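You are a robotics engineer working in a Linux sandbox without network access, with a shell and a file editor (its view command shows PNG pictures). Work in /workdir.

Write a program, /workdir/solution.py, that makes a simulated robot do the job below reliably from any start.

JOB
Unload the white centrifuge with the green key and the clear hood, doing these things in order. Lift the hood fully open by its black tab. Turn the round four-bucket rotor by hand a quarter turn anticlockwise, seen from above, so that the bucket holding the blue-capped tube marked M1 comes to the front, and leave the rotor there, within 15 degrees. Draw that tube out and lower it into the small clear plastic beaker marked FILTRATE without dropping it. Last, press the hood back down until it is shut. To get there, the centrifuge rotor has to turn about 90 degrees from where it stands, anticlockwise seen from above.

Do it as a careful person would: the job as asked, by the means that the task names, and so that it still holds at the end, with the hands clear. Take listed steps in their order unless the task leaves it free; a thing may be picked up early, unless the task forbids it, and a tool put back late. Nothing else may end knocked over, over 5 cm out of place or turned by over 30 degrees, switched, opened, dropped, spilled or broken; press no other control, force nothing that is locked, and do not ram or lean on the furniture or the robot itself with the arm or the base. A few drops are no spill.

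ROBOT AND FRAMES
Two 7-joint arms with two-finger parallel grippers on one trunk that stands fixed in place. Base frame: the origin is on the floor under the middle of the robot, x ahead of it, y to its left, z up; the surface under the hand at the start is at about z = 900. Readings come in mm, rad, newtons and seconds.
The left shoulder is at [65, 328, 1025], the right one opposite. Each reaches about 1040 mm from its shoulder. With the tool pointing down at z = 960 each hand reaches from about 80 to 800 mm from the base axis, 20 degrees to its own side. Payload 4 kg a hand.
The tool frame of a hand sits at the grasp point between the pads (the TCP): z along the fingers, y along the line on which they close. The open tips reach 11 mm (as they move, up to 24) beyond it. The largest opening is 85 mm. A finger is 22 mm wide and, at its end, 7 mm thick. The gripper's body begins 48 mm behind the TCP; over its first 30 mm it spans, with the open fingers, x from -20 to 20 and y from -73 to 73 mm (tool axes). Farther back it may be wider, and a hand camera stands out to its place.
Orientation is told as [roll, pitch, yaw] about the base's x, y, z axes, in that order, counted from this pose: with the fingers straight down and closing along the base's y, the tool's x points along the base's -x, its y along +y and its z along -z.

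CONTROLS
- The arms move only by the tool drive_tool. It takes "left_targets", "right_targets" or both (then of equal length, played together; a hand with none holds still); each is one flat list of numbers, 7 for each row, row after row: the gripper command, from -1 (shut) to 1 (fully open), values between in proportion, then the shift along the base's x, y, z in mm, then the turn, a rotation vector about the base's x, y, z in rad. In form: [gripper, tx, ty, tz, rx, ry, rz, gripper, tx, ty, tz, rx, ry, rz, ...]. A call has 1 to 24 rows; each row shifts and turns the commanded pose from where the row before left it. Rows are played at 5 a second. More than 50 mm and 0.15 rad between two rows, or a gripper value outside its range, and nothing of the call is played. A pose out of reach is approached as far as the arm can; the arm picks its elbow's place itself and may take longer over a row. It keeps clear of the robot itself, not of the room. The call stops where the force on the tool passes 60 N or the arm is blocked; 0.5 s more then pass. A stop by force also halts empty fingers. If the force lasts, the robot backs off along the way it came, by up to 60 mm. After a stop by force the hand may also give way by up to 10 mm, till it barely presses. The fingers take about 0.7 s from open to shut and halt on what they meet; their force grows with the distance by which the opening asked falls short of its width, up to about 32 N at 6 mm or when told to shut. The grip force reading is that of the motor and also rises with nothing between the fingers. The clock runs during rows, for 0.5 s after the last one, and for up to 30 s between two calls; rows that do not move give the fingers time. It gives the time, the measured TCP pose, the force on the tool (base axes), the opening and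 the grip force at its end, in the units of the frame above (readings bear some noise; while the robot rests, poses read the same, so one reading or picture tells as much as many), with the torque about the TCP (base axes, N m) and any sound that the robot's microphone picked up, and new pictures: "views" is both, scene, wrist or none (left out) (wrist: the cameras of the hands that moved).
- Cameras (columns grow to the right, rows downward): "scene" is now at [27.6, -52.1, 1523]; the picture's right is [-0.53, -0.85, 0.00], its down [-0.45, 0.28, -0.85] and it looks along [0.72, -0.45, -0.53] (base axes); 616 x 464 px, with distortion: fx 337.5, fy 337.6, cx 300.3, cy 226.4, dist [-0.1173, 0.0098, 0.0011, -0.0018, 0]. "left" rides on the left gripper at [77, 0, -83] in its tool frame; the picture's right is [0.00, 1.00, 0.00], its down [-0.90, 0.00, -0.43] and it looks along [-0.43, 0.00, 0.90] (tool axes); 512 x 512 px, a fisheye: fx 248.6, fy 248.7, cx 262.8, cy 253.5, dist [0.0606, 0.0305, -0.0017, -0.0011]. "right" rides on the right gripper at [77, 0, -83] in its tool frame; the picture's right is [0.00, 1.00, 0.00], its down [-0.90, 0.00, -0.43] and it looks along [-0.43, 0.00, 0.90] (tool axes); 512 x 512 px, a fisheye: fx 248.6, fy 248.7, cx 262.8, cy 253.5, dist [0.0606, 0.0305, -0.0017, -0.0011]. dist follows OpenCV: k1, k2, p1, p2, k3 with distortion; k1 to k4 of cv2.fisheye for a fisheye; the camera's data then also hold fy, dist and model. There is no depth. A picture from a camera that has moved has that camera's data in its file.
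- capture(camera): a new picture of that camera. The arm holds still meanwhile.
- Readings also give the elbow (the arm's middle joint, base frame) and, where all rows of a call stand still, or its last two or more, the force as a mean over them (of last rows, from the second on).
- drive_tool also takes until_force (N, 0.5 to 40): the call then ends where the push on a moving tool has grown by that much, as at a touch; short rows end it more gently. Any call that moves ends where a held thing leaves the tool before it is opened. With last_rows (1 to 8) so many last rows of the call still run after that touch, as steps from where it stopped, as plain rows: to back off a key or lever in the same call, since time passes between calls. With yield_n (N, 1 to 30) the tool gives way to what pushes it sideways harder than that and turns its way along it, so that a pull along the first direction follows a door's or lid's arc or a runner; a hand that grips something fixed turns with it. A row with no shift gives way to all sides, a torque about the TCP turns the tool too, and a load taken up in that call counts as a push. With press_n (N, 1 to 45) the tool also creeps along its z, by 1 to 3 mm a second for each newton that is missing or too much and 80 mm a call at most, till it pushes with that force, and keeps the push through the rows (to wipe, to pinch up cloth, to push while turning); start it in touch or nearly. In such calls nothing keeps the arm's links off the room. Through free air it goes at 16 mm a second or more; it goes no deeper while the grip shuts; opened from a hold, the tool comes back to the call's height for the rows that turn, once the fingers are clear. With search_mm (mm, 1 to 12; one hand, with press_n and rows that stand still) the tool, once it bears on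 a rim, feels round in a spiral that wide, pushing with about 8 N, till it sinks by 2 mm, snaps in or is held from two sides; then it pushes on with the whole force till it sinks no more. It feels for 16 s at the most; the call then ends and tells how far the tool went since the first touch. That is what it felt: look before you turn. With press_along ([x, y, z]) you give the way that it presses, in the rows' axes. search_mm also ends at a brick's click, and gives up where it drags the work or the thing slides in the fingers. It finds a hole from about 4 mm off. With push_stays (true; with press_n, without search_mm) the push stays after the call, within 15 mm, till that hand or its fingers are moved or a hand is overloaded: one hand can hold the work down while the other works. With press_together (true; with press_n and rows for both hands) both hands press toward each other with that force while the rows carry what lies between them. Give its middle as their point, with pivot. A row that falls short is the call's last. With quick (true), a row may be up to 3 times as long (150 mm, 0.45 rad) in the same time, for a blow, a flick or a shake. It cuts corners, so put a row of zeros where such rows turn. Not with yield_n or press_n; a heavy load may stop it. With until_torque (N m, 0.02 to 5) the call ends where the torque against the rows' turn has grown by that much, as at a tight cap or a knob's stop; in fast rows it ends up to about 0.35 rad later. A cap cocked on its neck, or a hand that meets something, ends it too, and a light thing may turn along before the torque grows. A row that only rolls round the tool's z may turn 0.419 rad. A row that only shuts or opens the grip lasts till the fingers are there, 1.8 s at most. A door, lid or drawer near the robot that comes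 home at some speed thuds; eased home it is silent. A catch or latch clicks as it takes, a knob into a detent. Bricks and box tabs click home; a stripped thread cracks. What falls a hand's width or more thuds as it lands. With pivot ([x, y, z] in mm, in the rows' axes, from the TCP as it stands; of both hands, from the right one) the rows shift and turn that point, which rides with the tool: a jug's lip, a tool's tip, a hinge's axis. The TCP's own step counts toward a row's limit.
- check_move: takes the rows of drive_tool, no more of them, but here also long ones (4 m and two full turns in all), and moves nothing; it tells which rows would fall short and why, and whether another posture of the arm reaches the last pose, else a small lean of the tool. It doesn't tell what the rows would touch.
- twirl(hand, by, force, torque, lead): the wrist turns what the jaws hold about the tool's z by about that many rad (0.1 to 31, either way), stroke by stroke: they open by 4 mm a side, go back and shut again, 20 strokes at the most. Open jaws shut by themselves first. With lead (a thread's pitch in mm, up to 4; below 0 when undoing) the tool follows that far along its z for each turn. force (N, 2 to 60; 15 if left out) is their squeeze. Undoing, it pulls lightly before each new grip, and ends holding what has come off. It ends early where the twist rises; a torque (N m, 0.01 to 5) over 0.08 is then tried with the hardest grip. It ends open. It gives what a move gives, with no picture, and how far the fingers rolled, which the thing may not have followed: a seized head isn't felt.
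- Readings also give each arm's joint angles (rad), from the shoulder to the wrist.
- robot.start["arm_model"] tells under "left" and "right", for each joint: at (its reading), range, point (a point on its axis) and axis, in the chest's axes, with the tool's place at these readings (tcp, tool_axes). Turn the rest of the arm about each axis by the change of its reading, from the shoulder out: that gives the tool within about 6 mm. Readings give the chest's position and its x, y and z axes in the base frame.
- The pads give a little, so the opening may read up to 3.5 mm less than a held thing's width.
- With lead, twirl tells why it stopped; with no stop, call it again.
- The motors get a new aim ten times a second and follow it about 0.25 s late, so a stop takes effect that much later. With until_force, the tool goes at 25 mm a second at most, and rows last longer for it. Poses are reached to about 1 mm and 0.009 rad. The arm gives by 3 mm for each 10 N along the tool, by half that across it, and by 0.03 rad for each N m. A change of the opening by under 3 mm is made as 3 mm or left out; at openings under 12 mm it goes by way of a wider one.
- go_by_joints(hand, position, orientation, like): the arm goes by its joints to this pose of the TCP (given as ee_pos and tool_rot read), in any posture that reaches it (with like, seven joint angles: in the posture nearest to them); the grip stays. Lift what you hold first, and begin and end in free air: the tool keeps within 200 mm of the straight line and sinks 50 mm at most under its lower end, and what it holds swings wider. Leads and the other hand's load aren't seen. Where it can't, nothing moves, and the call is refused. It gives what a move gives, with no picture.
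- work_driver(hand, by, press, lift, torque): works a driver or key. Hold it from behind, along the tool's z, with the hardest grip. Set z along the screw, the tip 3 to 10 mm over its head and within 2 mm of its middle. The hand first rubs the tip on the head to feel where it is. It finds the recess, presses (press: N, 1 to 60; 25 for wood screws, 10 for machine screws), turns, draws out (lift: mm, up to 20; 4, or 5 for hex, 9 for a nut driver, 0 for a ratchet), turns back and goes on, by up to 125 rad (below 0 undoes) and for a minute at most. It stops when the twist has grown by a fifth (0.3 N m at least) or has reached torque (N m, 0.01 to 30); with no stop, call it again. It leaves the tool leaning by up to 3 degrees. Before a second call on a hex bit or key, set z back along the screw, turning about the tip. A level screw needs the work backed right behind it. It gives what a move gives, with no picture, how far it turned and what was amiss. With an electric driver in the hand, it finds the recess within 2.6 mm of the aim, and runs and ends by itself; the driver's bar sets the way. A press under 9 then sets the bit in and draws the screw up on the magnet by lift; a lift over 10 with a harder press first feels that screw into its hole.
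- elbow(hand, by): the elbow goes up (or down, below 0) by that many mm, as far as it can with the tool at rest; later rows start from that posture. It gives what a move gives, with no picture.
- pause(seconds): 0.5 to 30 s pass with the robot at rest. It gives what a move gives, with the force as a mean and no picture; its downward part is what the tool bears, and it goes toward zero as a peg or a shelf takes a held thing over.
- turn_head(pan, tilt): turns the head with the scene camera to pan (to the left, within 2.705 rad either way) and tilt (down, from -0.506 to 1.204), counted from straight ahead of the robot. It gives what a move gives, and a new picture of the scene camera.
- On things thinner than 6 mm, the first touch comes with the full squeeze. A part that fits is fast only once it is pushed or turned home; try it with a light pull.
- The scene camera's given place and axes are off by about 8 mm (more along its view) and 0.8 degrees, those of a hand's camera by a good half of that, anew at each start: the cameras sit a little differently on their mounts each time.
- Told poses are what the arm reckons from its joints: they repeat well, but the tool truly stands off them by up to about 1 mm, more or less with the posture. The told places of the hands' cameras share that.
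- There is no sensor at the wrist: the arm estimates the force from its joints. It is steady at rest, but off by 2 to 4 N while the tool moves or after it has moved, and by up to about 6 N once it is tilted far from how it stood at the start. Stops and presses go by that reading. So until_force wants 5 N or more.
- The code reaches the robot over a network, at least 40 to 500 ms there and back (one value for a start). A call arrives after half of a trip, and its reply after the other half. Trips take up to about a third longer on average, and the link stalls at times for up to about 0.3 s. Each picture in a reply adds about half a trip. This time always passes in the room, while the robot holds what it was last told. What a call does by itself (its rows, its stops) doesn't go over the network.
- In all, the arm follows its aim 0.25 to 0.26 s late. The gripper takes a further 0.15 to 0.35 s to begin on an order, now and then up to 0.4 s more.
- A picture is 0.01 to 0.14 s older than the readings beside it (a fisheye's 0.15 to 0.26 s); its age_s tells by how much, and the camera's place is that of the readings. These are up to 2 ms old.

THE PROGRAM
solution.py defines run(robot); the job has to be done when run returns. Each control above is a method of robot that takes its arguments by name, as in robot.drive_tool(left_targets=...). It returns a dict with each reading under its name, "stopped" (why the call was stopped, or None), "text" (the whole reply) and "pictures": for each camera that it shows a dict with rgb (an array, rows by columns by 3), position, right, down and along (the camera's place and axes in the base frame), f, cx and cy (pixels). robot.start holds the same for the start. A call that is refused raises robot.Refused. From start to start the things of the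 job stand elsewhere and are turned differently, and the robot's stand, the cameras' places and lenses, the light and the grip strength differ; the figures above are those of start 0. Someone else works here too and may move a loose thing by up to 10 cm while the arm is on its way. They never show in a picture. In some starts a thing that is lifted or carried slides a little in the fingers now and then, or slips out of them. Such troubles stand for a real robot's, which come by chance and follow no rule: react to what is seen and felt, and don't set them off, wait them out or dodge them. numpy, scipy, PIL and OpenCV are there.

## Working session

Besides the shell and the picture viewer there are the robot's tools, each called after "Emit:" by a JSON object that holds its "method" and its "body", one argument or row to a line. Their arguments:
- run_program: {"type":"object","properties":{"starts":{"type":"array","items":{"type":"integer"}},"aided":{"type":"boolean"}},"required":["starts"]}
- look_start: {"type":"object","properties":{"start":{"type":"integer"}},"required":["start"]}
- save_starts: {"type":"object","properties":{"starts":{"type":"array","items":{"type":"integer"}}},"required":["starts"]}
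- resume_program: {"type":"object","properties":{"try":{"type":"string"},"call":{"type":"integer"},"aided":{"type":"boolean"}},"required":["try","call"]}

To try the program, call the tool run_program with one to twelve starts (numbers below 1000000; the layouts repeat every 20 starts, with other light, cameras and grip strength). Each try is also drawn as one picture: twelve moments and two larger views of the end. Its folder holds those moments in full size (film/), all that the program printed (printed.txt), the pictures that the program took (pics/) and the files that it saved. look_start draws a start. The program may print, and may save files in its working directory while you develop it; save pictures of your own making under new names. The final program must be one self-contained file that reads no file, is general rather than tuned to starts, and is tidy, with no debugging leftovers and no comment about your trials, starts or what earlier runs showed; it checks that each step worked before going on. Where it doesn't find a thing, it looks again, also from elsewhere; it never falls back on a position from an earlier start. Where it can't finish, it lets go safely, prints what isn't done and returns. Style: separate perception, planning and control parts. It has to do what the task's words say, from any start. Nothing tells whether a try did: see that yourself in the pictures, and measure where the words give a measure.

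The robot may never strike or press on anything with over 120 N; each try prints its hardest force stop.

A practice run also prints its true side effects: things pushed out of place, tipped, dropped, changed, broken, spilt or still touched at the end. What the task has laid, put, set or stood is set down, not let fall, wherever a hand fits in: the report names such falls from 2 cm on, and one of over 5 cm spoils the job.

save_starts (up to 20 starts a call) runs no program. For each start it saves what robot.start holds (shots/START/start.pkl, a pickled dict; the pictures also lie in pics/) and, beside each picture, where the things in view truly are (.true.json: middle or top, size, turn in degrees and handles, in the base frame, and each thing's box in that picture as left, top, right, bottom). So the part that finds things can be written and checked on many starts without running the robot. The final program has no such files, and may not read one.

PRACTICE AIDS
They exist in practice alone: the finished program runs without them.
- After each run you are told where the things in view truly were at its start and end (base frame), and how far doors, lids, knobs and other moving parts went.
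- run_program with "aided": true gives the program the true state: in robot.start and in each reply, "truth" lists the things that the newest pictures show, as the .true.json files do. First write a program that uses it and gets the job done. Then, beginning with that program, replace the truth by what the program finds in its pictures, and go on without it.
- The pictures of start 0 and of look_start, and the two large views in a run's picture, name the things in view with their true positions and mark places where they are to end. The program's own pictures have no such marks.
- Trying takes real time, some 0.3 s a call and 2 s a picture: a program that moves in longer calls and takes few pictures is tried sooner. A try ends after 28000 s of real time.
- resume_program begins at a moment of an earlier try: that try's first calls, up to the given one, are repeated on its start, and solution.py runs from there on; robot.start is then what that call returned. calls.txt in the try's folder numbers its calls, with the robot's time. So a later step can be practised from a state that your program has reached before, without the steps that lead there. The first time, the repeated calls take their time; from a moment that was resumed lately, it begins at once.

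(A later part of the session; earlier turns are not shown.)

View /workdir/runs/022_start114/film.png

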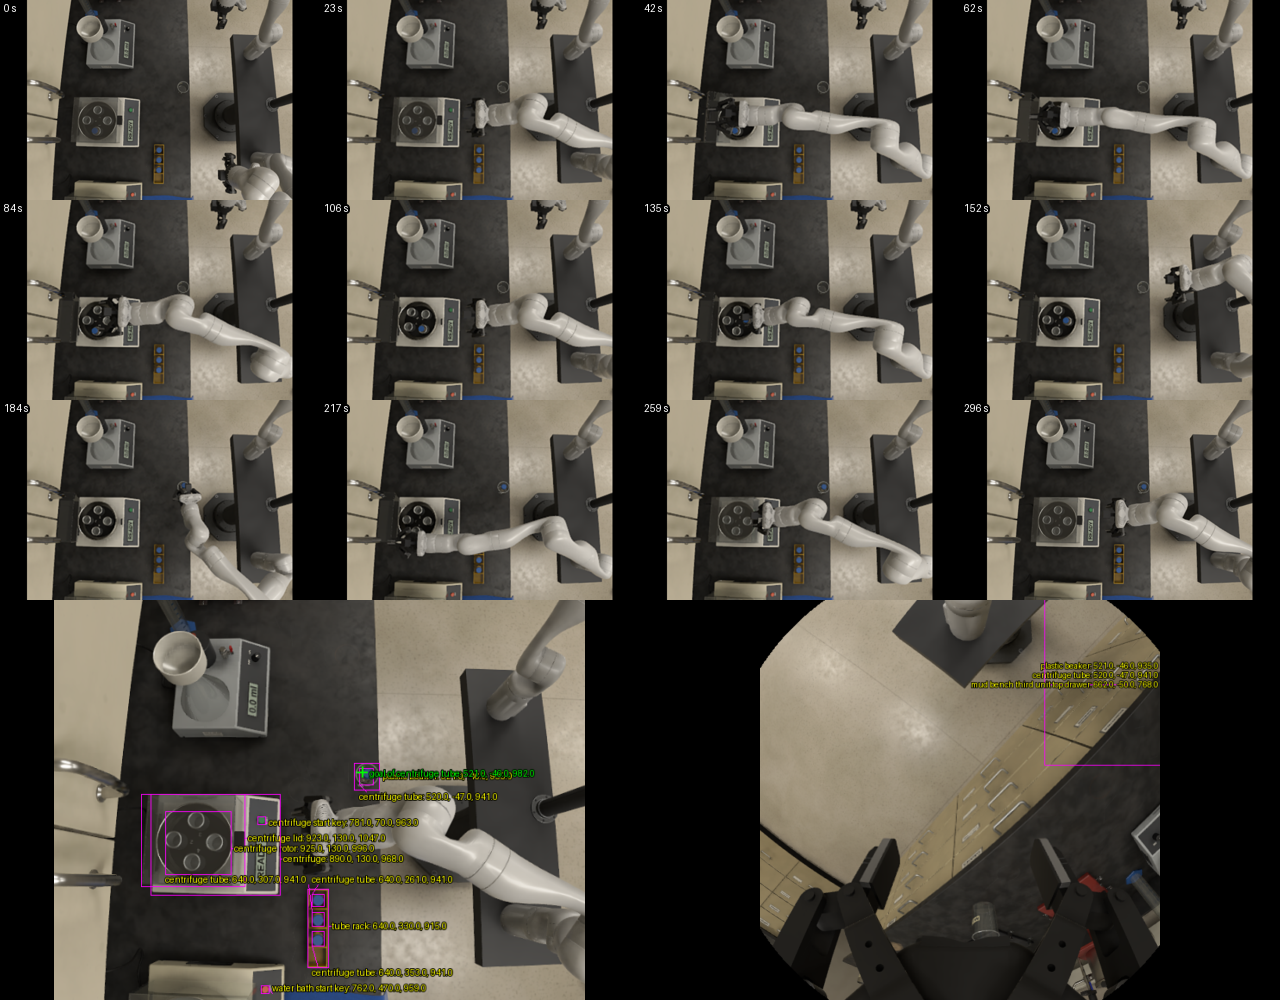

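Emit:
{"method": "run_program", "body": {
  "starts": [120,122,124,125,129,131,133,135,137,138]
}}

```text
start 120: the program ran to its end; ended at 257 s after 124 calls; force stops 0; side effects: none; picture: runs/023_start120/film.png
truly, at the start (base frame, mm): centrifuge lid middle [709.0, -525.0, 1047.0], turned to -0.0 degrees (shut 0.0, open 88.0); centrifuge rotor middle [711.0, -527.0, 996.0], turned to -0.0 degrees (shut 0.0, open 360.0); centrifuge tube middle [745.0, -493.0, 1031.0], turned 45.0 degrees; plastic beaker middle [342.0, -360.0, 935.0], turned 8.0 degrees; centrifuge start key middle [567.0, -468.0, 963.0], slid to -0.0 (shut 0.0, open 3.0); centrifuge tube middle [602.0, -233.0, 941.0], turned -141.0 degrees; centrifuge tube middle [634.0, -200.0, 941.0], turned -131.0 degrees; tube rack middle [651.0, -184.0, 915.0], turned -135.0 degrees; mud bench third unit top drawer middle [398.0, -468.0, 768.0], slid to 0.0 (shut 0.0, open 400.0); centrifuge tube middle [667.0, -168.0, 941.0], turned -133.0 degrees; centrifuge middle [686.0, -502.0, 968.0], turned -135.0 degrees
truly, at the end (base frame, mm): centrifuge lid middle [709.0, -525.0, 1047.0], turned to -0.0 degrees (shut 0.0, open 88.0); centrifuge rotor middle [711.0, -527.0, 996.0], turned to 90.5 degrees (shut 0.0, open 360.0); centrifuge tube middle [341.0, -361.0, 941.0], turned -154.0 degrees; plastic beaker middle [342.0, -360.0, 935.0], turned 8.0 degrees; centrifuge start key middle [567.0, -468.0, 963.0], slid to -0.0 (shut 0.0, open 3.0); centrifuge tube middle [602.0, -233.0, 941.0], turned -141.0 degrees; centrifuge tube middle [634.0, -200.0, 941.0], turned -131.0 degrees; centrifuge middle [686.0, -502.0, 968.0], turned -135.0 degrees; centrifuge tube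 middle [667.0, -168.0, 941.0], turned -133.0 degrees; tube rack middle [651.0, -184.0, 915.0], turned -135.0 degrees; water bath start key middle [836.0, -171.0, 959.0], slid to -0.0 (shut 0.0, open 3.0); mud bench third unit top drawer middle [398.0, -468.0, 768.0], slid to 0.0 (shut 0.0, open 400.0)
truly, parts that move: centrifuge lid turns from 0 (shut) to 88 (open) degrees: -0 at the start, -0 to 86.5 on the way, -0 at the end; centrifuge rotor turns from 0 (shut) to 360 (open) degrees: -0 at the start, -0 to 90.5 on the way, 90.5 at the end; centrifuge start key slides from 0 (shut) to 3 (open) mm: -0 at the start, -0 to -0 on the way, -0 at the end; mud bench third unit top drawer slides from 0 (shut) to 400 (open) mm: 0 at the start, 0 to 0 on the way, 0 at the end; water bath start key slides from 0 (shut) to 3 (open) mm: -0 at the start, -0 to -0 on the way, -0 at the end; filter vent valve turns from 0 (shut) to 90 (open) degrees: 90 at the start, 90 to 90 on the way, 90 at the end; water bath temp dial turns from 0 (shut) to 180 (open) degrees: 0 at the start, 0 to 0 on the way, 0 at the end; water bath hood turns from 0 (shut) to 88 (open) degrees: -0 at the start, -0 to -0 on the way, -0 at the end
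Done.

start 122: the program ran to its end; ended at 255 s after 124 calls; force stops 0; side effects: none; picture: runs/023_start122/film.png
truly, at the start (base frame, mm): centrifuge lid middle [525.0, 780.0, 1047.0], turned to -0.0 degrees (shut 0.0, open 88.0); centrifuge rotor middle [527.0, 781.0, 996.0], turned to -0.0 degrees (shut 0.0, open 360.0); centrifuge tube middle [493.0, 815.0, 1031.0], turned 135.0 degrees; plastic beaker middle [566.0, 387.0, 935.0], turned -35.0 degrees; centrifuge start key middle [468.0, 637.0, 963.0], slid to -0.0 (shut 0.0, open 3.0); mud bench third unit top drawer middle [468.0, 468.0, 768.0], slid to 0.0 (shut 0.0, open 400.0); centrifuge tube middle [233.0, 672.0, 941.0], turned -51.0 degrees; centrifuge tube middle [200.0, 705.0, 941.0], turned -41.0 degrees
truly, at the end (base frame, mm): centrifuge lid middle [525.0, 780.0, 1047.0], turned to -0.0 degrees (shut 0.0, open 88.0); centrifuge rotor middle [527.0, 781.0, 996.0], turned to 87.2 degrees (shut 0.0, open 360.0); centrifuge tube middle [565.0, 388.0, 941.0], turned -138.0 degrees; plastic beaker middle [566.0, 387.0, 935.0], turned -35.0 degrees; centrifuge start key middle [468.0, 637.0, 963.0], slid to -0.0 (shut 0.0, open 3.0); centrifuge tube middle [233.0, 672.0, 941.0], turned -51.0 degrees; centrifuge tube middle [200.0, 705.0, 941.0], turned -41.0 degrees; centrifuge middle [502.0, 757.0, 968.0], turned -45.0 degrees; centrifuge tube middle [168.0, 738.0, 941.0], turned -43.0 degrees; tube rack middle [184.0, 721.0, 915.0], turned -45.0 degrees; water bath start key middle [171.0, 907.0, 959.0], slid to -0.0 (shut 0.0, open 3.0); mud bench third unit top drawer middle [468.0, 468.0, 768.0], slid to 0.0 (shut 0.0, open 400.0)
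truly, parts that move: centrifuge lid turns from 0 (shut) to 88 (open) degrees: -0 at the start, -0 to 86.6 on the way, -0 at the end; centrifuge rotor turns from 0 (shut) to 360 (open) degrees: -0 at the start, -2.3 to 87.2 on the way, 87.2 at the end; centrifuge start key slides from 0 (shut) to 3 (open) mm: -0 at the start, -0 to -0 on the way, -0 at the end; mud bench third unit top drawer slides from 0 (shut) to 400 (open) mm: 0 at the start, 0 to 0 on the way, 0 at the end; water bath start key slides from 0 (shut) to 3 (open) mm: -0 at the start, -0 to -0 on the way, -0 at the end; filter vent valve turns from 0 (shut) to 90 (open) degrees: 90 at the start, 90 to 90 on the way, 90 at the end; water bath temp dial turns from 0 (shut) to 180 (open) degrees: 0 at the start, 0 to 0 on the way, 0 at the end; water bath hood turns from 0 (shut) to 88 (open) degrees: -0 at the start, -0 to -0 on the way, -0 at the end
Done.

start 124: the program ran to its end; ended at 258 s after 124 calls; force stops 0; side effects: none; picture: runs/023_start124/film.png
truly, at the start (base frame, mm): centrifuge lid middle [709.0, -525.0, 1047.0], turned to -0.0 degrees (shut 0.0, open 88.0); centrifuge rotor middle [711.0, -527.0, 996.0], turned to -0.0 degrees (shut 0.0, open 360.0); centrifuge tube middle [745.0, -493.0, 1031.0], turned 45.0 degrees; plastic beaker middle [281.0, -583.0, 935.0], turned 31.0 degrees; centrifuge start key middle [567.0, -468.0, 963.0], slid to -0.0 (shut 0.0, open 3.0); centrifuge tube middle [602.0, -233.0, 941.0], turned -141.0 degrees; centrifuge tube middle [634.0, -200.0, 941.0], turned -131.0 degrees; tube rack middle [651.0, -184.0, 915.0], turned -135.0 degrees; mud bench third unit top drawer middle [398.0, -468.0, 768.0], slid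 to 0.0 (shut 0.0, open 400.0); centrifuge tube middle [667.0, -168.0, 941.0], turned -133.0 degrees; centrifuge middle [686.0, -502.0, 968.0], turned -135.0 degrees
truly, at the end (base frame, mm): centrifuge lid middle [709.0, -525.0, 1047.0], turned to -0.0 degrees (shut 0.0, open 88.0); centrifuge rotor middle [711.0, -527.0, 996.0], turned to 88.9 degrees (shut 0.0, open 360.0); centrifuge tube middle [281.0, -584.0, 941.0], turned 164.0 degrees; plastic beaker middle [280.0, -584.0, 935.0], turned 31.0 degrees; centrifuge start key middle [567.0, -468.0, 963.0], slid to -0.0 (shut 0.0, open 3.0); centrifuge tube middle [602.0, -233.0, 941.0], turned -141.0 degrees; centrifuge tube middle [634.0, -200.0, 941.0], turned -131.0 degrees; centrifuge middle [686.0, -502.0, 968.0], turned -135.0 degrees; centrifuge tube middle [667.0, -168.0, 941.0], turned -133.0 degrees; tube rack middle [651.0, -184.0, 915.0], turned -135.0 degrees; water bath start key middle [836.0, -171.0, 959.0], slid to -0.0 (shut 0.0, open 3.0); mud bench third unit top drawer middle [398.0, -468.0, 768.0], slid to 0.0 (shut 0.0, open 400.0)
truly, parts that move: centrifuge lid turns from 0 (shut) to 88 (open) degrees: -0 at the start, -0 to 86.5 on the way, -0 at the end; centrifuge rotor turns from 0 (shut) to 360 (open) degrees: -0 at the start, -0.5 to 88.9 on the way, 88.9 at the end; centrifuge start key slides from 0 (shut) to 3 (open) mm: -0 at the start, -0 to -0 on the way, -0 at the end; mud bench third unit top drawer slides from 0 (shut) to 400 (open) mm: 0 at the start, 0 to 0 on the way, 0 at the end; water bath start key slides from 0 (shut) to 3 (open) mm: -0 at the start, -0 to -0 on the way, -0 at the end; filter vent valve turns from 0 (shut) to 90 (open) degrees: 90 at the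 start, 90 to 90 on the way, 90 at the end; water bath temp dial turns from 0 (shut) to 180 (open) degrees: 0 at the start, 0 to 0 on the way, 0 at the end; water bath hood turns from 0 (shut) to 88 (open) degrees: -0 at the start, -0 to -0 on the way, -0 at the end
Done.

start 125: the program ran to its end; ended at 278 s after 132 calls; force stops 0; side effects: none; picture: runs/023_start125/film.png
truly, at the start (base frame, mm): centrifuge lid middle [709.0, -525.0, 1047.0], turned to -0.0 degrees (shut 0.0, open 88.0); centrifuge rotor middle [711.0, -527.0, 996.0], turned to -0.0 degrees (shut 0.0, open 360.0); centrifuge tube middle [745.0, -493.0, 1031.0], turned 45.0 degrees; plastic beaker middle [472.0, -382.0, 935.0], turned -115.0 degrees; centrifuge start key middle [567.0, -468.0, 963.0], slid to -0.0 (shut 0.0, open 3.0); centrifuge tube middle [602.0, -233.0, 941.0], turned -141.0 degrees; centrifuge tube middle [634.0, -200.0, 941.0], turned -131.0 degrees; tube rack middle [651.0, -184.0, 915.0], turned -135.0 degrees; mud bench third unit top drawer middle [398.0, -468.0, 768.0], slid to 0.0 (shut 0.0, open 400.0); centrifuge tube middle [667.0, -168.0, 941.0], turned -133.0 degrees; centrifuge middle [686.0, -502.0, 968.0], turned -135.0 degrees
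truly, at the end (base frame, mm): centrifuge lid middle [709.0, -525.0, 1047.0], turned to -0.0 degrees (shut 0.0, open 88.0); centrifuge rotor middle [711.0, -527.0, 996.0], turned to 90.7 degrees (shut 0.0, open 360.0); centrifuge tube middle [470.0, -381.0, 941.0], turned 136.0 degrees; plastic beaker middle [472.0, -382.0, 935.0], turned -115.0 degrees; centrifuge start key middle [567.0, -468.0, 963.0], slid to -0.0 (shut 0.0, open 3.0); centrifuge tube middle [602.0, -233.0, 941.0], turned -141.0 degrees; centrifuge tube middle [634.0, -200.0, 941.0], turned -131.0 degrees; centrifuge middle [686.0, -502.0, 968.0], turned -135.0 degrees; centrifuge tube middle [667.0, -168.0, 941.0], turned -133.0 degrees; tube rack middle [651.0, -184.0, 915.0], turned -135.0 degrees; water bath start key middle [836.0, -171.0, 959.0], slid to -0.0 (shut 0.0, open 3.0); mud bench third unit top drawer middle [398.0, -468.0, 768.0], slid to 0.0 (shut 0.0, open 400.0)
truly, parts that move: centrifuge lid turns from 0 (shut) to 88 (open) degrees: -0 at the start, -0 to 86.6 on the way, -0 at the end; centrifuge rotor turns from 0 (shut) to 360 (open) degrees: -0 at the start, -0.1 to 90.7 on the way, 90.7 at the end; centrifuge start key slides from 0 (shut) to 3 (open) mm: -0 at the start, -0 to -0 on the way, -0 at the end; mud bench third unit top drawer slides from 0 (shut) to 400 (open) mm: 0 at the start, 0 to 0 on the way, 0 at the end; water bath start key slides from 0 (shut) to 3 (open) mm: -0 at the start, -0 to -0 on the way, -0 at the end; water bath temp dial turns from 0 (shut) to 180 (open) degrees: 0 at the start, 0 to 0 on the way, 0 at the end; water bath hood turns from 0 (shut) to 88 (open) degrees: -0 at the start, -0 to -0 on the way, -0 at the end; filter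 vent valve turns from 0 (shut) to 90 (open) degrees: 90 at the start, 90 to 90 on the way, 90 at the end
Done.

start 129: the program ran to its end; ended at 297 s after 122 calls; force stops 0; side effects: none; picture: runs/023_start129/film.png
truly, at the start (base frame, mm): centrifuge lid middle [709.0, -525.0, 1047.0], turned to -0.0 degrees (shut 0.0, open 88.0); centrifuge rotor middle [711.0, -527.0, 996.0], turned to -0.0 degrees (shut 0.0, open 360.0); centrifuge tube middle [745.0, -493.0, 1031.0], turned 45.0 degrees; plastic beaker middle [361.0, -453.0, 935.0], turned 7.0 degrees; centrifuge start key middle [567.0, -468.0, 963.0], slid to -0.0 (shut 0.0, open 3.0); centrifuge tube middle [602.0, -233.0, 941.0], turned -141.0 degrees; centrifuge tube middle [634.0, -200.0, 941.0], turned -131.0 degrees; tube rack middle [651.0, -184.0, 915.0], turned -135.0 degrees; mud bench third unit top drawer middle [398.0, -468.0, 768.0], slid to 0.0 (shut 0.0, open 400.0); centrifuge tube middle [667.0, -168.0, 941.0], turned -133.0 degrees; centrifuge middle [686.0, -502.0, 968.0], turned -135.0 degrees
truly, at the end (base frame, mm): centrifuge lid middle [709.0, -525.0, 1047.0], turned to -0.0 degrees (shut 0.0, open 88.0); centrifuge rotor middle [711.0, -527.0, 996.0], turned to 89.4 degrees (shut 0.0, open 360.0); centrifuge tube middle [362.0, -452.0, 941.0], turned 119.0 degrees; plastic beaker middle [361.0, -453.0, 935.0], turned 7.0 degrees; centrifuge start key middle [567.0, -468.0, 963.0], slid to -0.0 (shut 0.0, open 3.0); centrifuge tube middle [602.0, -233.0, 941.0], turned -141.0 degrees; centrifuge tube middle [634.0, -200.0, 941.0], turned -131.0 degrees; centrifuge middle [686.0, -502.0, 968.0], turned -135.0 degrees; centrifuge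 tube middle [667.0, -168.0, 941.0], turned -133.0 degrees; tube rack middle [651.0, -184.0, 915.0], turned -135.0 degrees; water bath start key middle [836.0, -171.0, 959.0], slid to -0.0 (shut 0.0, open 3.0); mud bench third unit top drawer middle [398.0, -468.0, 768.0], slid to 0.0 (shut 0.0, open 400.0)
truly, parts that move: centrifuge lid turns from 0 (shut) to 88 (open) degrees: -0 at the start, -0 to 86.6 on the way, -0 at the end; centrifuge rotor turns from 0 (shut) to 360 (open) degrees: -0 at the start, -0.2 to 89.4 on the way, 89.4 at the end; centrifuge start key slides from 0 (shut) to 3 (open) mm: -0 at the start, -0 to -0 on the way, -0 at the end; mud bench third unit top drawer slides from 0 (shut) to 400 (open) mm: 0 at the start, 0 to 0 on the way, 0 at the end; water bath start key slides from 0 (shut) to 3 (open) mm: -0 at the start, -0 to -0 on the way, -0 at the end; filter vent valve turns from 0 (shut) to 90 (open) degrees: 90 at the start, 90 to 90 on the way, 90 at the end; water bath temp dial turns from 0 (shut) to 180 (open) degrees: 0 at the start, 0 to 0 on the way, 0 at the end; water bath hood turns from 0 (shut) to 88 (open) degrees: -0 at the start, -0 to -0 on the way, -0 at the end
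Done.

start 131: the program ran to its end; ended at 319 s after 158 calls; force stops 0; side effects: none; picture: runs/023_start131/film.png
truly, at the start (base frame, mm): centrifuge lid middle [744.0, -490.0, 1047.0], turned to -0.0 degrees (shut 0.0, open 88.0); centrifuge rotor middle [746.0, -491.0, 996.0], turned to -0.0 degrees (shut 0.0, open 360.0); centrifuge tube middle [780.0, -457.0, 1031.0], turned 45.0 degrees; plastic beaker middle [554.0, -269.0, 935.0], turned -84.0 degrees; centrifuge start key middle [602.0, -432.0, 963.0], slid to -0.0 (shut 0.0, open 3.0); centrifuge tube middle [637.0, -197.0, 941.0], turned -141.0 degrees; mud bench third unit top drawer middle [433.0, -433.0, 768.0], slid to 0.0 (shut 0.0, open 400.0); centrifuge tube middle [670.0, -165.0, 941.0], turned -131.0 degrees; tube rack middle [686.0, -148.0, 915.0], turned -135.0 degrees; centrifuge middle [721.0, -467.0, 968.0], turned -135.0 degrees; centrifuge tube middle [702.0, -132.0, 941.0], turned -133.0 degrees
truly, at the end (base frame, mm): centrifuge lid middle [744.0, -490.0, 1047.0], turned to -0.0 degrees (shut 0.0, open 88.0); centrifuge rotor middle [746.0, -491.0, 996.0], turned to 89.2 degrees (shut 0.0, open 360.0); centrifuge tube middle [556.0, -266.0, 941.0], turned 135.0 degrees; plastic beaker middle [555.0, -268.0, 935.0], turned -84.0 degrees; centrifuge start key middle [602.0, -432.0, 963.0], slid to -0.0 (shut 0.0, open 3.0); centrifuge tube middle [637.0, -197.0, 941.0], turned -141.0 degrees; centrifuge tube middle [670.0, -165.0, 941.0], turned -131.0 degrees; centrifuge middle [721.0, -467.0, 968.0], turned -135.0 degrees; centrifuge tube middle [702.0, -132.0, 941.0], turned -133.0 degrees; tube rack middle [686.0, -148.0, 915.0], turned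 -135.0 degrees; water bath start key middle [871.0, -136.0, 959.0], slid to -0.0 (shut 0.0, open 3.0); mud bench third unit top drawer middle [433.0, -433.0, 768.0], slid to 0.0 (shut 0.0, open 400.0)
truly, parts that move: centrifuge lid turns from 0 (shut) to 88 (open) degrees: -0 at the start, -0 to 86.6 on the way, -0 at the end; centrifuge rotor turns from 0 (shut) to 360 (open) degrees: -0 at the start, -0 to 89.2 on the way, 89.2 at the end; centrifuge start key slides from 0 (shut) to 3 (open) mm: -0 at the start, -0 to -0 on the way, -0 at the end; mud bench third unit top drawer slides from 0 (shut) to 400 (open) mm: 0 at the start, 0 to 0 on the way, 0 at the end; water bath start key slides from 0 (shut) to 3 (open) mm: -0 at the start, -0 to -0 on the way, -0 at the end; filter vent valve turns from 0 (shut) to 90 (open) degrees: 90 at the start, 90 to 90 on the way, 90 at the end; water bath temp dial turns from 0 (shut) to 180 (open) degrees: 0 at the start, 0 to 0 on the way, 0 at the end; water bath hood turns from 0 (shut) to 88 (open) degrees: -0 at the start, -0 to -0 on the way, -0 at the end
Setback: the hood did not follow the hand.
Done.

start 133: the program ran to its end; ended at 256 s after 122 calls; force stops 0; side effects: none; picture: runs/023_start133/film.png
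truly, at the start (base frame, mm): centrifuge lid middle [709.0, -525.0, 1047.0], turned to -0.0 degrees (shut 0.0, open 88.0); centrifuge rotor middle [711.0, -527.0, 996.0], turned to -0.0 degrees (shut 0.0, open 360.0); centrifuge tube middle [745.0, -493.0, 1031.0], turned 45.0 degrees; plastic beaker middle [362.0, -477.0, 935.0], turned 97.0 degrees; centrifuge start key middle [567.0, -468.0, 963.0], slid to -0.0 (shut 0.0, open 3.0); centrifuge tube middle [602.0, -233.0, 941.0], turned -141.0 degrees; centrifuge tube middle [634.0, -200.0, 941.0], turned -131.0 degrees; tube rack middle [651.0, -184.0, 915.0], turned -135.0 degrees; mud bench third unit top drawer middle [398.0, -468.0, 768.0], slid to 0.0 (shut 0.0, open 400.0); centrifuge tube middle [667.0, -168.0, 941.0], turned -133.0 degrees; centrifuge middle [686.0, -502.0, 968.0], turned -135.0 degrees
truly, at the end (base frame, mm): centrifuge lid middle [709.0, -525.0, 1047.0], turned to -0.0 degrees (shut 0.0, open 88.0); centrifuge rotor middle [711.0, -527.0, 996.0], turned to 88.1 degrees (shut 0.0, open 360.0); centrifuge tube middle [363.0, -473.0, 941.0], turned 118.0 degrees; plastic beaker middle [363.0, -476.0, 935.0], turned 96.0 degrees; centrifuge start key middle [567.0, -468.0, 963.0], slid to -0.0 (shut 0.0, open 3.0); centrifuge tube middle [602.0, -233.0, 941.0], turned -141.0 degrees; centrifuge tube middle [634.0, -200.0, 941.0], turned -131.0 degrees; centrifuge middle [686.0, -502.0, 968.0], turned -135.0 degrees; centrifuge tube middle [667.0, -168.0, 941.0], turned -133.0 degrees; tube rack middle [651.0, -184.0, 915.0], turned -135.0 degrees; water bath start key middle [836.0, -171.0, 959.0], slid to -0.0 (shut 0.0, open 3.0); mud bench third unit top drawer middle [398.0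, -468.0, 768.0], slid to 0.0 (shut 0.0, open 400.0)
truly, parts that move: centrifuge lid turns from 0 (shut) to 88 (open) degrees: -0 at the start, -0 to 86.5 on the way, -0 at the end; centrifuge rotor turns from 0 (shut) to 360 (open) degrees: -0 at the start, -1.3 to 88.1 on the way, 88.1 at the end; centrifuge start key slides from 0 (shut) to 3 (open) mm: -0 at the start, -0 to -0 on the way, -0 at the end; mud bench third unit top drawer slides from 0 (shut) to 400 (open) mm: 0 at the start, 0 to 0 on the way, 0 at the end; water bath start key slides from 0 (shut) to 3 (open) mm: -0 at the start, -0 to -0 on the way, -0 at the end; water bath temp dial turns from 0 (shut) to 180 (open) degrees: 0 at the start, 0 to 0 on the way, 0 at the end; water bath hood turns from 0 (shut) to 88 (open) degrees: -0 at the start, -0 to -0 on the way, -0 at the end; filter pump switch turns from 0 (shut) to 90 (open) degrees: 0 at the start, 0 to 0 on the way, 0 at the end
Done.

start 135: the program ran to its end; ended at 271 s after 122 calls; force stops 0; side effects: none; picture: runs/023_start135/film.png
truly, at the start (base frame, mm): centrifuge lid middle [709.0, -525.0, 1047.0], turned to -0.0 degrees (shut 0.0, open 88.0); centrifuge rotor middle [711.0, -527.0, 996.0], turned to -0.0 degrees (shut 0.0, open 360.0); centrifuge tube middle [745.0, -493.0, 1031.0], turned 45.0 degrees; plastic beaker middle [481.0, -351.0, 935.0], turned -140.0 degrees; centrifuge start key middle [567.0, -468.0, 963.0], slid to -0.0 (shut 0.0, open 3.0); centrifuge tube middle [602.0, -233.0, 941.0], turned -141.0 degrees; centrifuge tube middle [634.0, -200.0, 941.0], turned -131.0 degrees; tube rack middle [651.0, -184.0, 915.0], turned -135.0 degrees; mud bench third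 unit top drawer middle [398.0, -468.0, 768.0], slid to 0.0 (shut 0.0, open 400.0); centrifuge tube middle [667.0, -168.0, 941.0], turned -133.0 degrees; centrifuge middle [686.0, -502.0, 968.0], turned -135.0 degrees
truly, at the end (base frame, mm): centrifuge lid middle [709.0, -525.0, 1047.0], turned to -0.0 degrees (shut 0.0, open 88.0); centrifuge rotor middle [711.0, -527.0, 996.0], turned to 87.4 degrees (shut 0.0, open 360.0); centrifuge tube middle [480.0, -350.0, 941.0], turned 133.0 degrees; plastic beaker middle [481.0, -350.0, 935.0], turned -141.0 degrees; centrifuge start key middle [567.0, -468.0, 963.0], slid to -0.0 (shut 0.0, open 3.0); centrifuge tube middle [602.0, -233.0, 941.0], turned -141.0 degrees; centrifuge tube middle [634.0, -200.0, 941.0], turned -131.0 degrees; centrifuge middle [686.0, -502.0, 968.0], turned -135.0 degrees; centrifuge tube middle [667.0, -168.0, 941.0], turned -133.0 degrees; tube rack middle [651.0, -184.0, 915.0], turned -135.0 degrees; water bath start key middle [836.0, -171.0, 959.0], slid to -0.0 (shut 0.0, open 3.0); mud bench third unit top drawer middle [398.0, -468.0, 768.0], slid to 0.0 (shut 0.0, open 400.0)
truly, parts that move: centrifuge lid turns from 0 (shut) to 88 (open) degrees: -0 at the start, -0 to 86.4 on the way, -0 at the end; centrifuge rotor turns from 0 (shut) to 360 (open) degrees: -0 at the start, -2 to 87.6 on the way, 87.4 at the end; centrifuge start key slides from 0 (shut) to 3 (open) mm: -0 at the start, -0 to -0 on the way, -0 at the end; mud bench third unit top drawer slides from 0 (shut) to 400 (open) mm: 0 at the start, 0 to 0 on the way, 0 at the end; water bath start key slides from 0 (shut) to 3 (open) mm: -0 at the start, -0 to -0 on the way, -0 at the end; filter vent valve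 turns from 0 (shut) to 90 (open) degrees: 90 at the start, 90 to 90 on the way, 90 at the end; water bath temp dial turns from 0 (shut) to 180 (open) degrees: 0 at the start, 0 to 0 on the way, 0 at the end; water bath hood turns from 0 (shut) to 88 (open) degrees: -0 at the start, -0 to -0 on the way, -0 at the end
Done.

start 137: the program ran to its end; ended at 252 s after 122 calls; force stops 0; side effects: none; picture: runs/023_start137/film.png
truly, at the start (base frame, mm): centrifuge lid middle [737.0, 568.0, 1047.0], turned to -0.0 degrees (shut 0.0, open 88.0); centrifuge rotor middle [739.0, 569.0, 996.0], turned to -0.0 degrees (shut 0.0, open 360.0); centrifuge tube middle [705.0, 603.0, 1031.0], turned 135.0 degrees; plastic beaker middle [517.0, 233.0, 935.0], turned -121.0 degrees; centrifuge tube middle [445.0, 460.0, 941.0], turned -51.0 degrees; centrifuge tube middle [412.0, 493.0, 941.0], turned -41.0 degrees; centrifuge tube middle [380.0, 525.0, 941.0], turned -43.0 degrees; tube rack middle [396.0, 509.0, 915.0], turned -45.0 degrees; centrifuge start key middle [680.0, 425.0, 963.0], slid to -0.0 (shut 0.0, open 3.0); water bath start key middle [384.0, 695.0, 959.0], slid to -0.0 (shut 0.0, open 3.0); water bath temp dial middle [327.0, 737.0, 961.0], turned to 0.0 degrees (shut 0.0, open 180.0)
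truly, at the end (base frame, mm): centrifuge lid middle [737.0, 567.0, 1047.0], turned to -0.0 degrees (shut 0.0, open 88.0); centrifuge rotor middle [739.0, 569.0, 996.0], turned to 89.7 degrees (shut 0.0, open 360.0); centrifuge tube middle [516.0, 228.0, 941.0], turned 145.0 degrees; plastic beaker middle [515.0, 231.0, 935.0], turned -121.0 degrees; centrifuge start key middle [680.0, 425.0, 963.0], slid to -0.0 (shut 0.0, open 3.0); centrifuge tube middle [445.0, 460.0, 941.0], turned -51.0 degrees; centrifuge tube middle [412.0, 493.0, 941.0], turned -41.0 degrees; centrifuge middle [714.0, 544.0, 968.0], turned -45.0 degrees; centrifuge tube middle [380.0, 525.0, 941.0], turned -43.0 degrees; tube rack middle [396.0, 509.0, 915.0], turned -45.0 degrees; water bath start key middle [384.0, 695.0, 959.0], slid to -0.0 (shut 0.0, open 3.0); mud bench third unit top drawer middle [680.0, 256.0, 768.0], slid to 0.0 (shut 0.0, open 400.0)
truly, parts that move: centrifuge lid turns from 0 (shut) to 88 (open) degrees: -0 at the start, -0 to 86.6 on the way, -0 at the end; centrifuge rotor turns from 0 (shut) to 360 (open) degrees: -0 at the start, -0 to 89.7 on the way, 89.7 at the end; centrifuge start key slides from 0 (shut) to 3 (open) mm: -0 at the start, -0 to -0 on the way, -0 at the end; water bath start key slides from 0 (shut) to 3 (open) mm: -0 at the start, -0 to -0 on the way, -0 at the end; water bath temp dial turns from 0 (shut) to 180 (open) degrees: 0 at the start, 0 to 0 on the way, 0 at the end; mud bench third unit top drawer slides from 0 (shut) to 400 (open) mm: 0 at the start, 0 to 0 on the way, 0 at the end; filter vent valve turns from 0 (shut) to 90 (open) degrees: 90 at the start, 90 to 90 on the way, 90 at the end; water bath hood turns from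 0 (shut) to 88 (open) degrees: -0 at the start, -0 to -0 on the way, -0 at the end
Done.

start 138: the program ran to its end; ended at 260 s after 124 calls; force stops 0; side effects: none; picture: runs/023_start138/film.png
truly, at the start (base frame, mm): centrifuge lid middle [525.0, 709.0, 1047.0], turned to -0.0 degrees (shut 0.0, open 88.0); centrifuge rotor middle [527.0, 711.0, 996.0], turned to -0.0 degrees (shut 0.0, open 360.0); centrifuge tube middle [493.0, 745.0, 1031.0], turned 135.0 degrees; plastic beaker middle [544.0, 180.0, 935.0], turned 84.0 degrees; centrifuge tube middle [168.0, 667.0, 941.0], turned -43.0 degrees; centrifuge tube middle [200.0, 634.0, 941.0], turned -41.0 degrees; centrifuge tube middle [233.0, 602.0, 941.0], turned -51.0 degrees; tube rack middle [184.0, 651.0, 915.0], turned -45.0 degrees; water bath start key middle [171.0, 836.0, 959.0], slid to -0.0 (shut 0.0, open 3.0); water bath temp dial middle [115.0, 878.0, 961.0], turned to 0.0 degrees (shut 0.0, open 180.0); centrifuge start key middle [468.0, 567.0, 963.0], slid to -0.0 (shut 0.0, open 3.0); water bath hood middle [199.0, 1005.0, 1061.0], turned to -0.0 degrees (shut 0.0, open 88.0); microfibre cloth middle [-68.0, 850.0, 901.0], its own corners [[-288.0, 870.0, 866.0], [-59.0, 642.0, 862.0], [155.0, 844.0, 903.0], [-67.0, 1071.0, 905.0]], 96% lying open; water bath middle [184.0, 990.0, 981.0], turned -45.0 degrees; centrifuge middle [502.0, 686.0, 968.0], turned -45.0 degrees
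truly, at the end (base frame, mm): centrifuge lid middle [525.0, 709.0, 1047.0], turned to -0.0 degrees (shut 0.0, open 88.0); centrifuge rotor middle [527.0, 711.0, 996.0], turned to 89.1 degrees (shut 0.0, open 360.0); centrifuge tube middle [543.0, 180.0, 941.0], turned 165.0 degrees; plastic beaker middle [544.0, 180.0, 935.0], turned 85.0 degrees; centrifuge start key middle [468.0, 567.0, 963.0], slid to -0.0 (shut 0.0, open 3.0); centrifuge tube middle [233.0, 602.0, 941.0], turned -51.0 degrees; centrifuge tube middle [200.0, 634.0, 941.0], turned -41.0 degrees; centrifuge tube middle [168.0, 667.0, 941.0], turned -43.0 degrees; centrifuge middle [502.0, 686.0, 968.0], turned -45.0 degrees; tube rack middle [184.0, 651.0, 915.0], turned -45.0 degrees; water bath start key middle [171.0, 836.0, 959.0], slid to -0.0 (shut 0.0, open 3.0); mud bench third unit top drawer middle [468.0, 398.0, 768.0], slid to 0.0 (shut 0.0, open 400.0)
truly, parts that move: centrifuge lid turns from 0 (shut) to 88 (open) degrees: -0 at the start, -0 to 86.6 on the way, -0 at the end; centrifuge rotor turns from 0 (shut) to 360 (open) degrees: -0 at the start, -0.3 to 89.1 on the way, 89.1 at the end; water bath start key slides from 0 (shut) to 3 (open) mm: -0 at the start, -0 to -0 on the way, -0 at the end; water bath temp dial turns from 0 (shut) to 180 (open) degrees: 0 at the start, 0 to 0 on the way, 0 at the end; centrifuge start key slides from 0 (shut) to 3 (open) mm: -0 at the start, -0 to -0 on the way, -0 at the end; water bath hood turns from 0 (shut) to 88 (open) degrees: -0 at the start, -0 to -0 on the way, -0 at the end; mud bench third unit top drawer slides from 0 (shut) to 400 (open) mm: 0 at the start, 0 to 0 on the way, 0 at the end; filter vent valve turns from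 0 (shut) to 90 (open) degrees: 90 at the start, 90 to 90 on the way, 90 at the end
Done.
```

```bash
cd /workdir/runs/023_start131; ls . pics film | head -80; cut -c1-200 calls.txt | head -70
```

```text
.:
calls.txt
film
film.png
pics
printed.txt
solution.py

film:
00_0s.png
01_26s.png
02_51s.png
03_71s.png
04_90s.png
05_108s.png
06_135s.png
07_159s.png
08_189s.png
09_224s.png
10_280s.png
11_319s.png

pics:
000_left.json
000_left.png
000_right.json
000_right.png
000_scene.json
000_scene.png
006_right.json
006_right.png
009_right.json
009_right.png
011_right.json
011_right.png
015_right.json
015_right.png
032_right.json
032_right.png
035_right.json
035_right.png
038_right.json
038_right.png
040_right.json
040_right.png
063_right.json
063_right.png
067_right.json
067_right.png
079_right.json
079_right.png
090_right.json
090_right.png
092_scene.json
092_scene.png
093_right.json
093_right.png
095_right.json
095_right.png
097_right.json
097_right.png
101_right.json
101_right.png
110_right.json
110_right.png
112_right.json
112_right.png
114_right.json
114_right.png
120_right.json
120_right.png
124_right.json
124_right.png
126_right.json
126_right.png
128_right.json
128_right.png
130_right.json
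130_right.png
145_right.json
1 2.0 s drive_tool
2 13.4 s go_by_joints
3 14.5 s pause
4 16.2 s drive_tool
5 16.3 s capture
6 19.2 s drive_tool
7 19.4 s capture
8 23.0 s drive_tool
9 23.2 s capture
10 25.7 s drive_tool
11 27.2 s drive_tool
12 27.4 s capture
13 29.7 s drive_tool
14 32.6 s drive_tool
15 34.5 s drive_tool
16 39.7 s drive_tool
17 41.7 s drive_tool
18 43.9 s drive_tool
19 45.3 s drive_tool
20 48.2 s drive_tool
21 50.8 s drive_tool
22 53.9 s drive_tool
23 56.4 s drive_tool
24 56.5 s capture
25 59.3 s drive_tool
26 60.8 s drive_tool
27 61.1 s capture
28 64.0 s drive_tool
29 64.2 s capture
30 67.8 s drive_tool
31 68.0 s capture
32 70.6 s drive_tool
33 74.2 s drive_tool
34 75.4 s pause
35 78.5 s drive_tool
36 80.4 s drive_tool
37 82.2 s drive_tool
38 83.8 s drive_tool
39 85.5 s drive_tool
40 87.2 s drive_tool
41 88.8 s drive_tool
42 90.5 s drive_tool
43 92.2 s drive_tool
44 95.8 s drive_tool
45 99.5 s drive_tool
46 101.4 s drive_tool
47 103.7 s drive_tool
48 103.9 s capture
49 106.7 s drive_tool
50 108.2 s drive_tool
51 108.3 s capture
52 111.5 s drive_tool
53 114.2 s drive_tool
54 115.7 s drive_tool
55 119.7 s drive_tool
56 121.0 s drive_tool
57 123.8 s drive_tool
58 126.5 s drive_tool
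59 128.0 s drive_tool
60 128.2 s capture
61 131.2 s drive_tool
62 133.9 s drive_tool
63 135.3 s drive_tool
64 139.2 s drive_tool
65 140.5 s drive_tool
66 143.3 s drive_tool
67 145.6 s drive_tool
68 147.1 s drive_tool
69 147.2 s capture
70 148.9 s drive_tool
```

View /workdir/runs/023_start131/film.png

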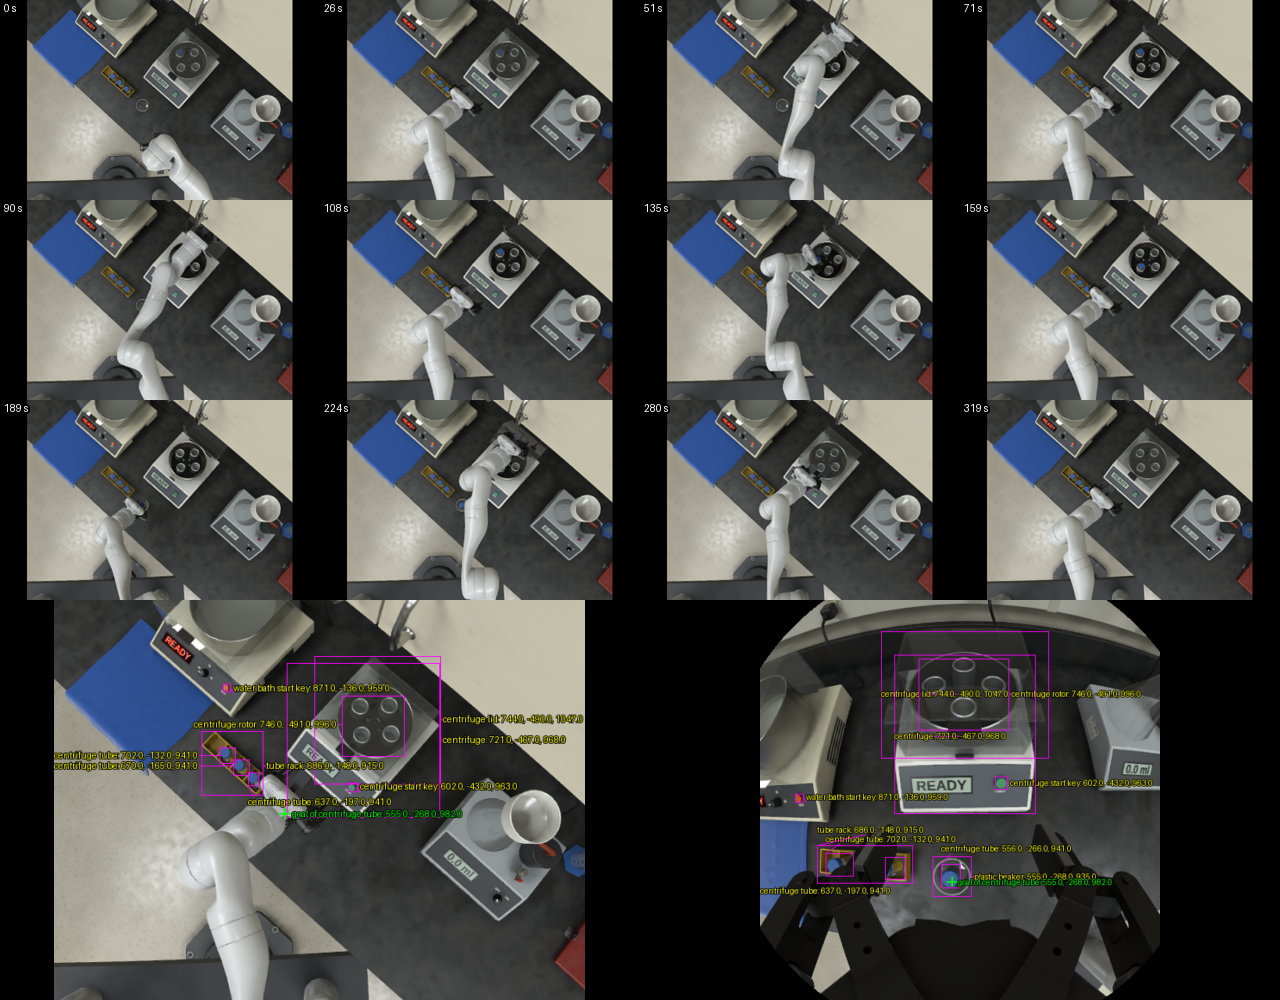

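```bash
cd /workdir/runs/023_start131; sed -n '90,160p' calls.txt | tr '\n' ';'; echo; ls pics | grep png | tr '\n' ' '; cat printed.txt; cat /workdir/dev/mont.py | head -20; cat /workdir/dev/hook.py | head -60
```

```text
90 185.6 s capture;91 188.6 s drive_tool;92 189.9 s drive_tool;93 192.8 s drive_tool;94 195.1 s drive_tool;95 195.2 s capture;96 197.8 s drive_tool;97 199.3 s drive_tool;98 199.4 s capture;99 202.2 s drive_tool;100 202.4 s capture;101 206.2 s drive_tool;102 206.3 s capture;103 208.9 s drive_tool;104 209.1 s capture;105 212.1 s drive_tool;106 215.0 s drive_tool;107 216.4 s drive_tool;108 219.3 s drive_tool;109 220.7 s drive_tool;110 222.2 s drive_tool;111 224.2 s drive_tool;112 226.0 s drive_tool;113 227.4 s drive_tool;114 230.5 s drive_tool;115 233.3 s drive_tool;116 234.8 s drive_tool;117 235.0 s capture;118 237.7 s drive_tool;119 237.9 s capture;120 240.7 s drive_tool;121 242.2 s drive_tool;122 242.3 s capture;123 245.2 s drive_tool;124 245.3 s capture;125 249.1 s drive_tool;126 249.3 s capture;127 251.9 s drive_tool;128 254.7 s drive_tool;129 254.9 s capture;130 257.7 s drive_tool;131 259.2 s drive_tool;132 259.3 s capture;133 262.1 s drive_tool;134 262.3 s capture;135 266.0 s drive_tool;136 266.2 s capture;137 268.8 s drive_tool;138 271.8 s drive_tool;139 274.7 s drive_tool;140 276.9 s drive_tool;141 280.2 s drive_tool;142 281.7 s drive_tool;143 284.7 s drive_tool;144 286.8 s drive_tool;145 292.3 s drive_tool;146 297.6 s drive_tool;147 300.7 s drive_tool;148 302.4 s drive_tool;149 304.6 s drive_tool;150 304.8 s capture;151 307.6 s drive_tool;152 309.1 s drive_tool;153 309.3 s capture;154 312.1 s drive_tool;155 312.2 s capture;156 315.9 s drive_tool;157 316.1 s capture;158 318.6 s drive_tool;
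000_left.png 000_right.png 000_scene.png 006_right.png 009_right.png 011_right.png 015_right.png 032_right.png 035_right.png 038_right.png 040_right.png 063_right.png 067_right.png 079_right.png 090_right.png 092_scene.png 093_right.png 095_right.png 097_right.png 101_right.png 110_right.png 112_right.png 114_right.png 120_right.png 124_right.png 126_right.png 128_right.png 130_right.png 145_right.png 148_right.png 151_right.png 153_right.png 155_right.png 159_right.png 162_right.png 164_right.png 167_right.png 183_right.png 186_right.png 188_right.png 191_right.png Setback: the hood did not follow the hand.
Done.
import sys,cv2,numpy as np
out,n,sc=sys.argv[1],int(sys.argv[2]),float(sys.argv[3])
ims=[cv2.imread(f) for f in sys.argv[4:]]
for im,f in zip(ims,sys.argv[4:]): cv2.putText(im,'/'.join(f.split('/')[-3::2])[:-4],(4,16),0,0.5,(0,255,255),1)
h=max(i.shape[0] for i in ims); w=max(i.shape[1] for i in ims)
ims=[cv2.copyMakeBorder(i,0,h-i.shape[0],0,w-i.shape[1],0) for i in ims]
while len(ims)%n: ims.append(ims[0]*0)
M=np.vstack([np.hstack(ims[i:i+n]) for i in range(0,len(ims),n)])
cv2.imwrite(out,cv2.resize(M,None,fx=sc,fy=sc,interpolation=cv2.INTER_CUBIC if sc>1 else cv2.INTER_AREA))


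# ---- development hook ----
import json as _json, sys as _sys
try: TRUTH
except NameError: TRUTH = {}
class _Spy:
    def __init__(s, robot):
        s._r = robot; s.start = robot.start; s.Refused = robot.Refused; s.n = 0; s.log = open('log.jsonl', 'w'); s._t(robot.start); s.side = None
    def _t(s, r):
        for t in r.get('truth') or []:
            if t['name'] == 'centrifuge tube': continue
            TRUTH[t['name']] = t
        return [t for t in r.get('truth') or [] if t['name'] == 'centrifuge tube' and not (t['centre'][2] == 941 and 'tube rack' in TRUTH and math.dist(t['centre'][:2], TRUTH['tube rack']['centre'][:2]) < 80)]
    def __getattr__(s, name):
        def call(**kw):
            f = _sys._getframe(1); who = []
            while f:
                if type(f.f_locals.get('self')).__name__ == 'Job': who.append(f.f_code.co_name)
                f = f.f_back
            try: r = getattr(s._r, name)(**kw)
            except s.Refused as e:
                s.log.write(_json.dumps({'n': s.n, 'call': name, 'who': who, 'refused': str(e)}) + '\n'); s.log.flush(); raise
            s.n += 1; tubes = s._t(r)
            side = kw.get('hand') or ('left' if 'left_targets' in kw else 'right' if 'right_targets' in kw else s.side); s.side = side
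            e = {'n': s.n, 'call': name, 'who': who, 't': r.get('time_s'), 'stop': r.get('stopped'), 'cam': kw.get('camera'), 'side': side}
            for k in ('ee_pos', 'tool_rot', 'wrist_force', 'finger_gap', 'grasp_force', 'joint angles', 'elbow'): e[k] = r.get(f'{side}_{k}')
            e['extra'] = [l for l in r.get('text', '').split('\n') if not l.startswith(('left_', 'right_', 'chest', 'time_s', 'head pan', 'stopped', 'right joints', 'left joints', 'taken'))]
            if TRUTH:
                e['lid'] = TRUTH.get('centrifuge lid', {}).get('now'); e['rotor'] = TRUTH.get('centrifuge rotor', {}).get('now'); e['axis'] = TRUTH.get('centrifuge rotor', {}).get('centre')
                e['beaker'] = TRUTH.get('plastic beaker', {}).get('centre'); e['tube'] = [(t['centre'], t.get('tilt')) for t in tubes]
            if name == 'capture': e['campos'] = r['pictures'][kw['camera']]['position'].tolist()
            s.log.write(_json.dumps(e) + '\n'); s.log.flush()
            return r
        return call
_run = run
def run(robot):
    _run(_Spy(robot))
_vis = open('vision.txt', 'w')
def _watch(name, show):
    f = globals()[name]
    def g(*a, **k):
        r = f(*a, **k); fr = _sys._getframe(1); who = []
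        while fr:
            if fr.f_code.co_name not in ('g', '<listcomp>', '<genexpr>'): who.append(fr.f_code.co_name)
            fr = fr.f_back
        _vis.write(_json.dumps([name, who[:3], len(a[0]) if isinstance(a[0], list) else 1, show(r)]) + '\n'); _vis.flush(); return r
    globals()[name] = g
_watch('hood_fit', lambda r: [round(float(x), 2) for x in r])
_watch('beaker_fit', lambda r: [np.round(r[0][:2], 1).tolist(), round(float(r[1]), 2)])
_watch('centrifuge_fit', lambda r: [np.round([*r[0].place, r[0].heading, r[1]], 1).tolist(), round(float(r[2]), 2)])
_watch('tube_bearing', lambda r: r)
_watch('cap_in_beaker', lambda r: bool(r))
```

```bash
cd /workdir; cat > solution.py <<'E'
def run(robot):
    print(robot.start.get("stopped")); print(robot.start.get("text"))
E
cd runs/023_start131/pics; python3 /workdir/dev/mont.py /workdir/tmp/m.png 4 0.6 $PWD/130_right.png $PWD/145_right.png $PWD/148_right.png $PWD/151_right.png $PWD/153_right.png $PWD/155_right.png $PWD/159_right.png $PWD/162_right.png
```

```text
(no output)
```

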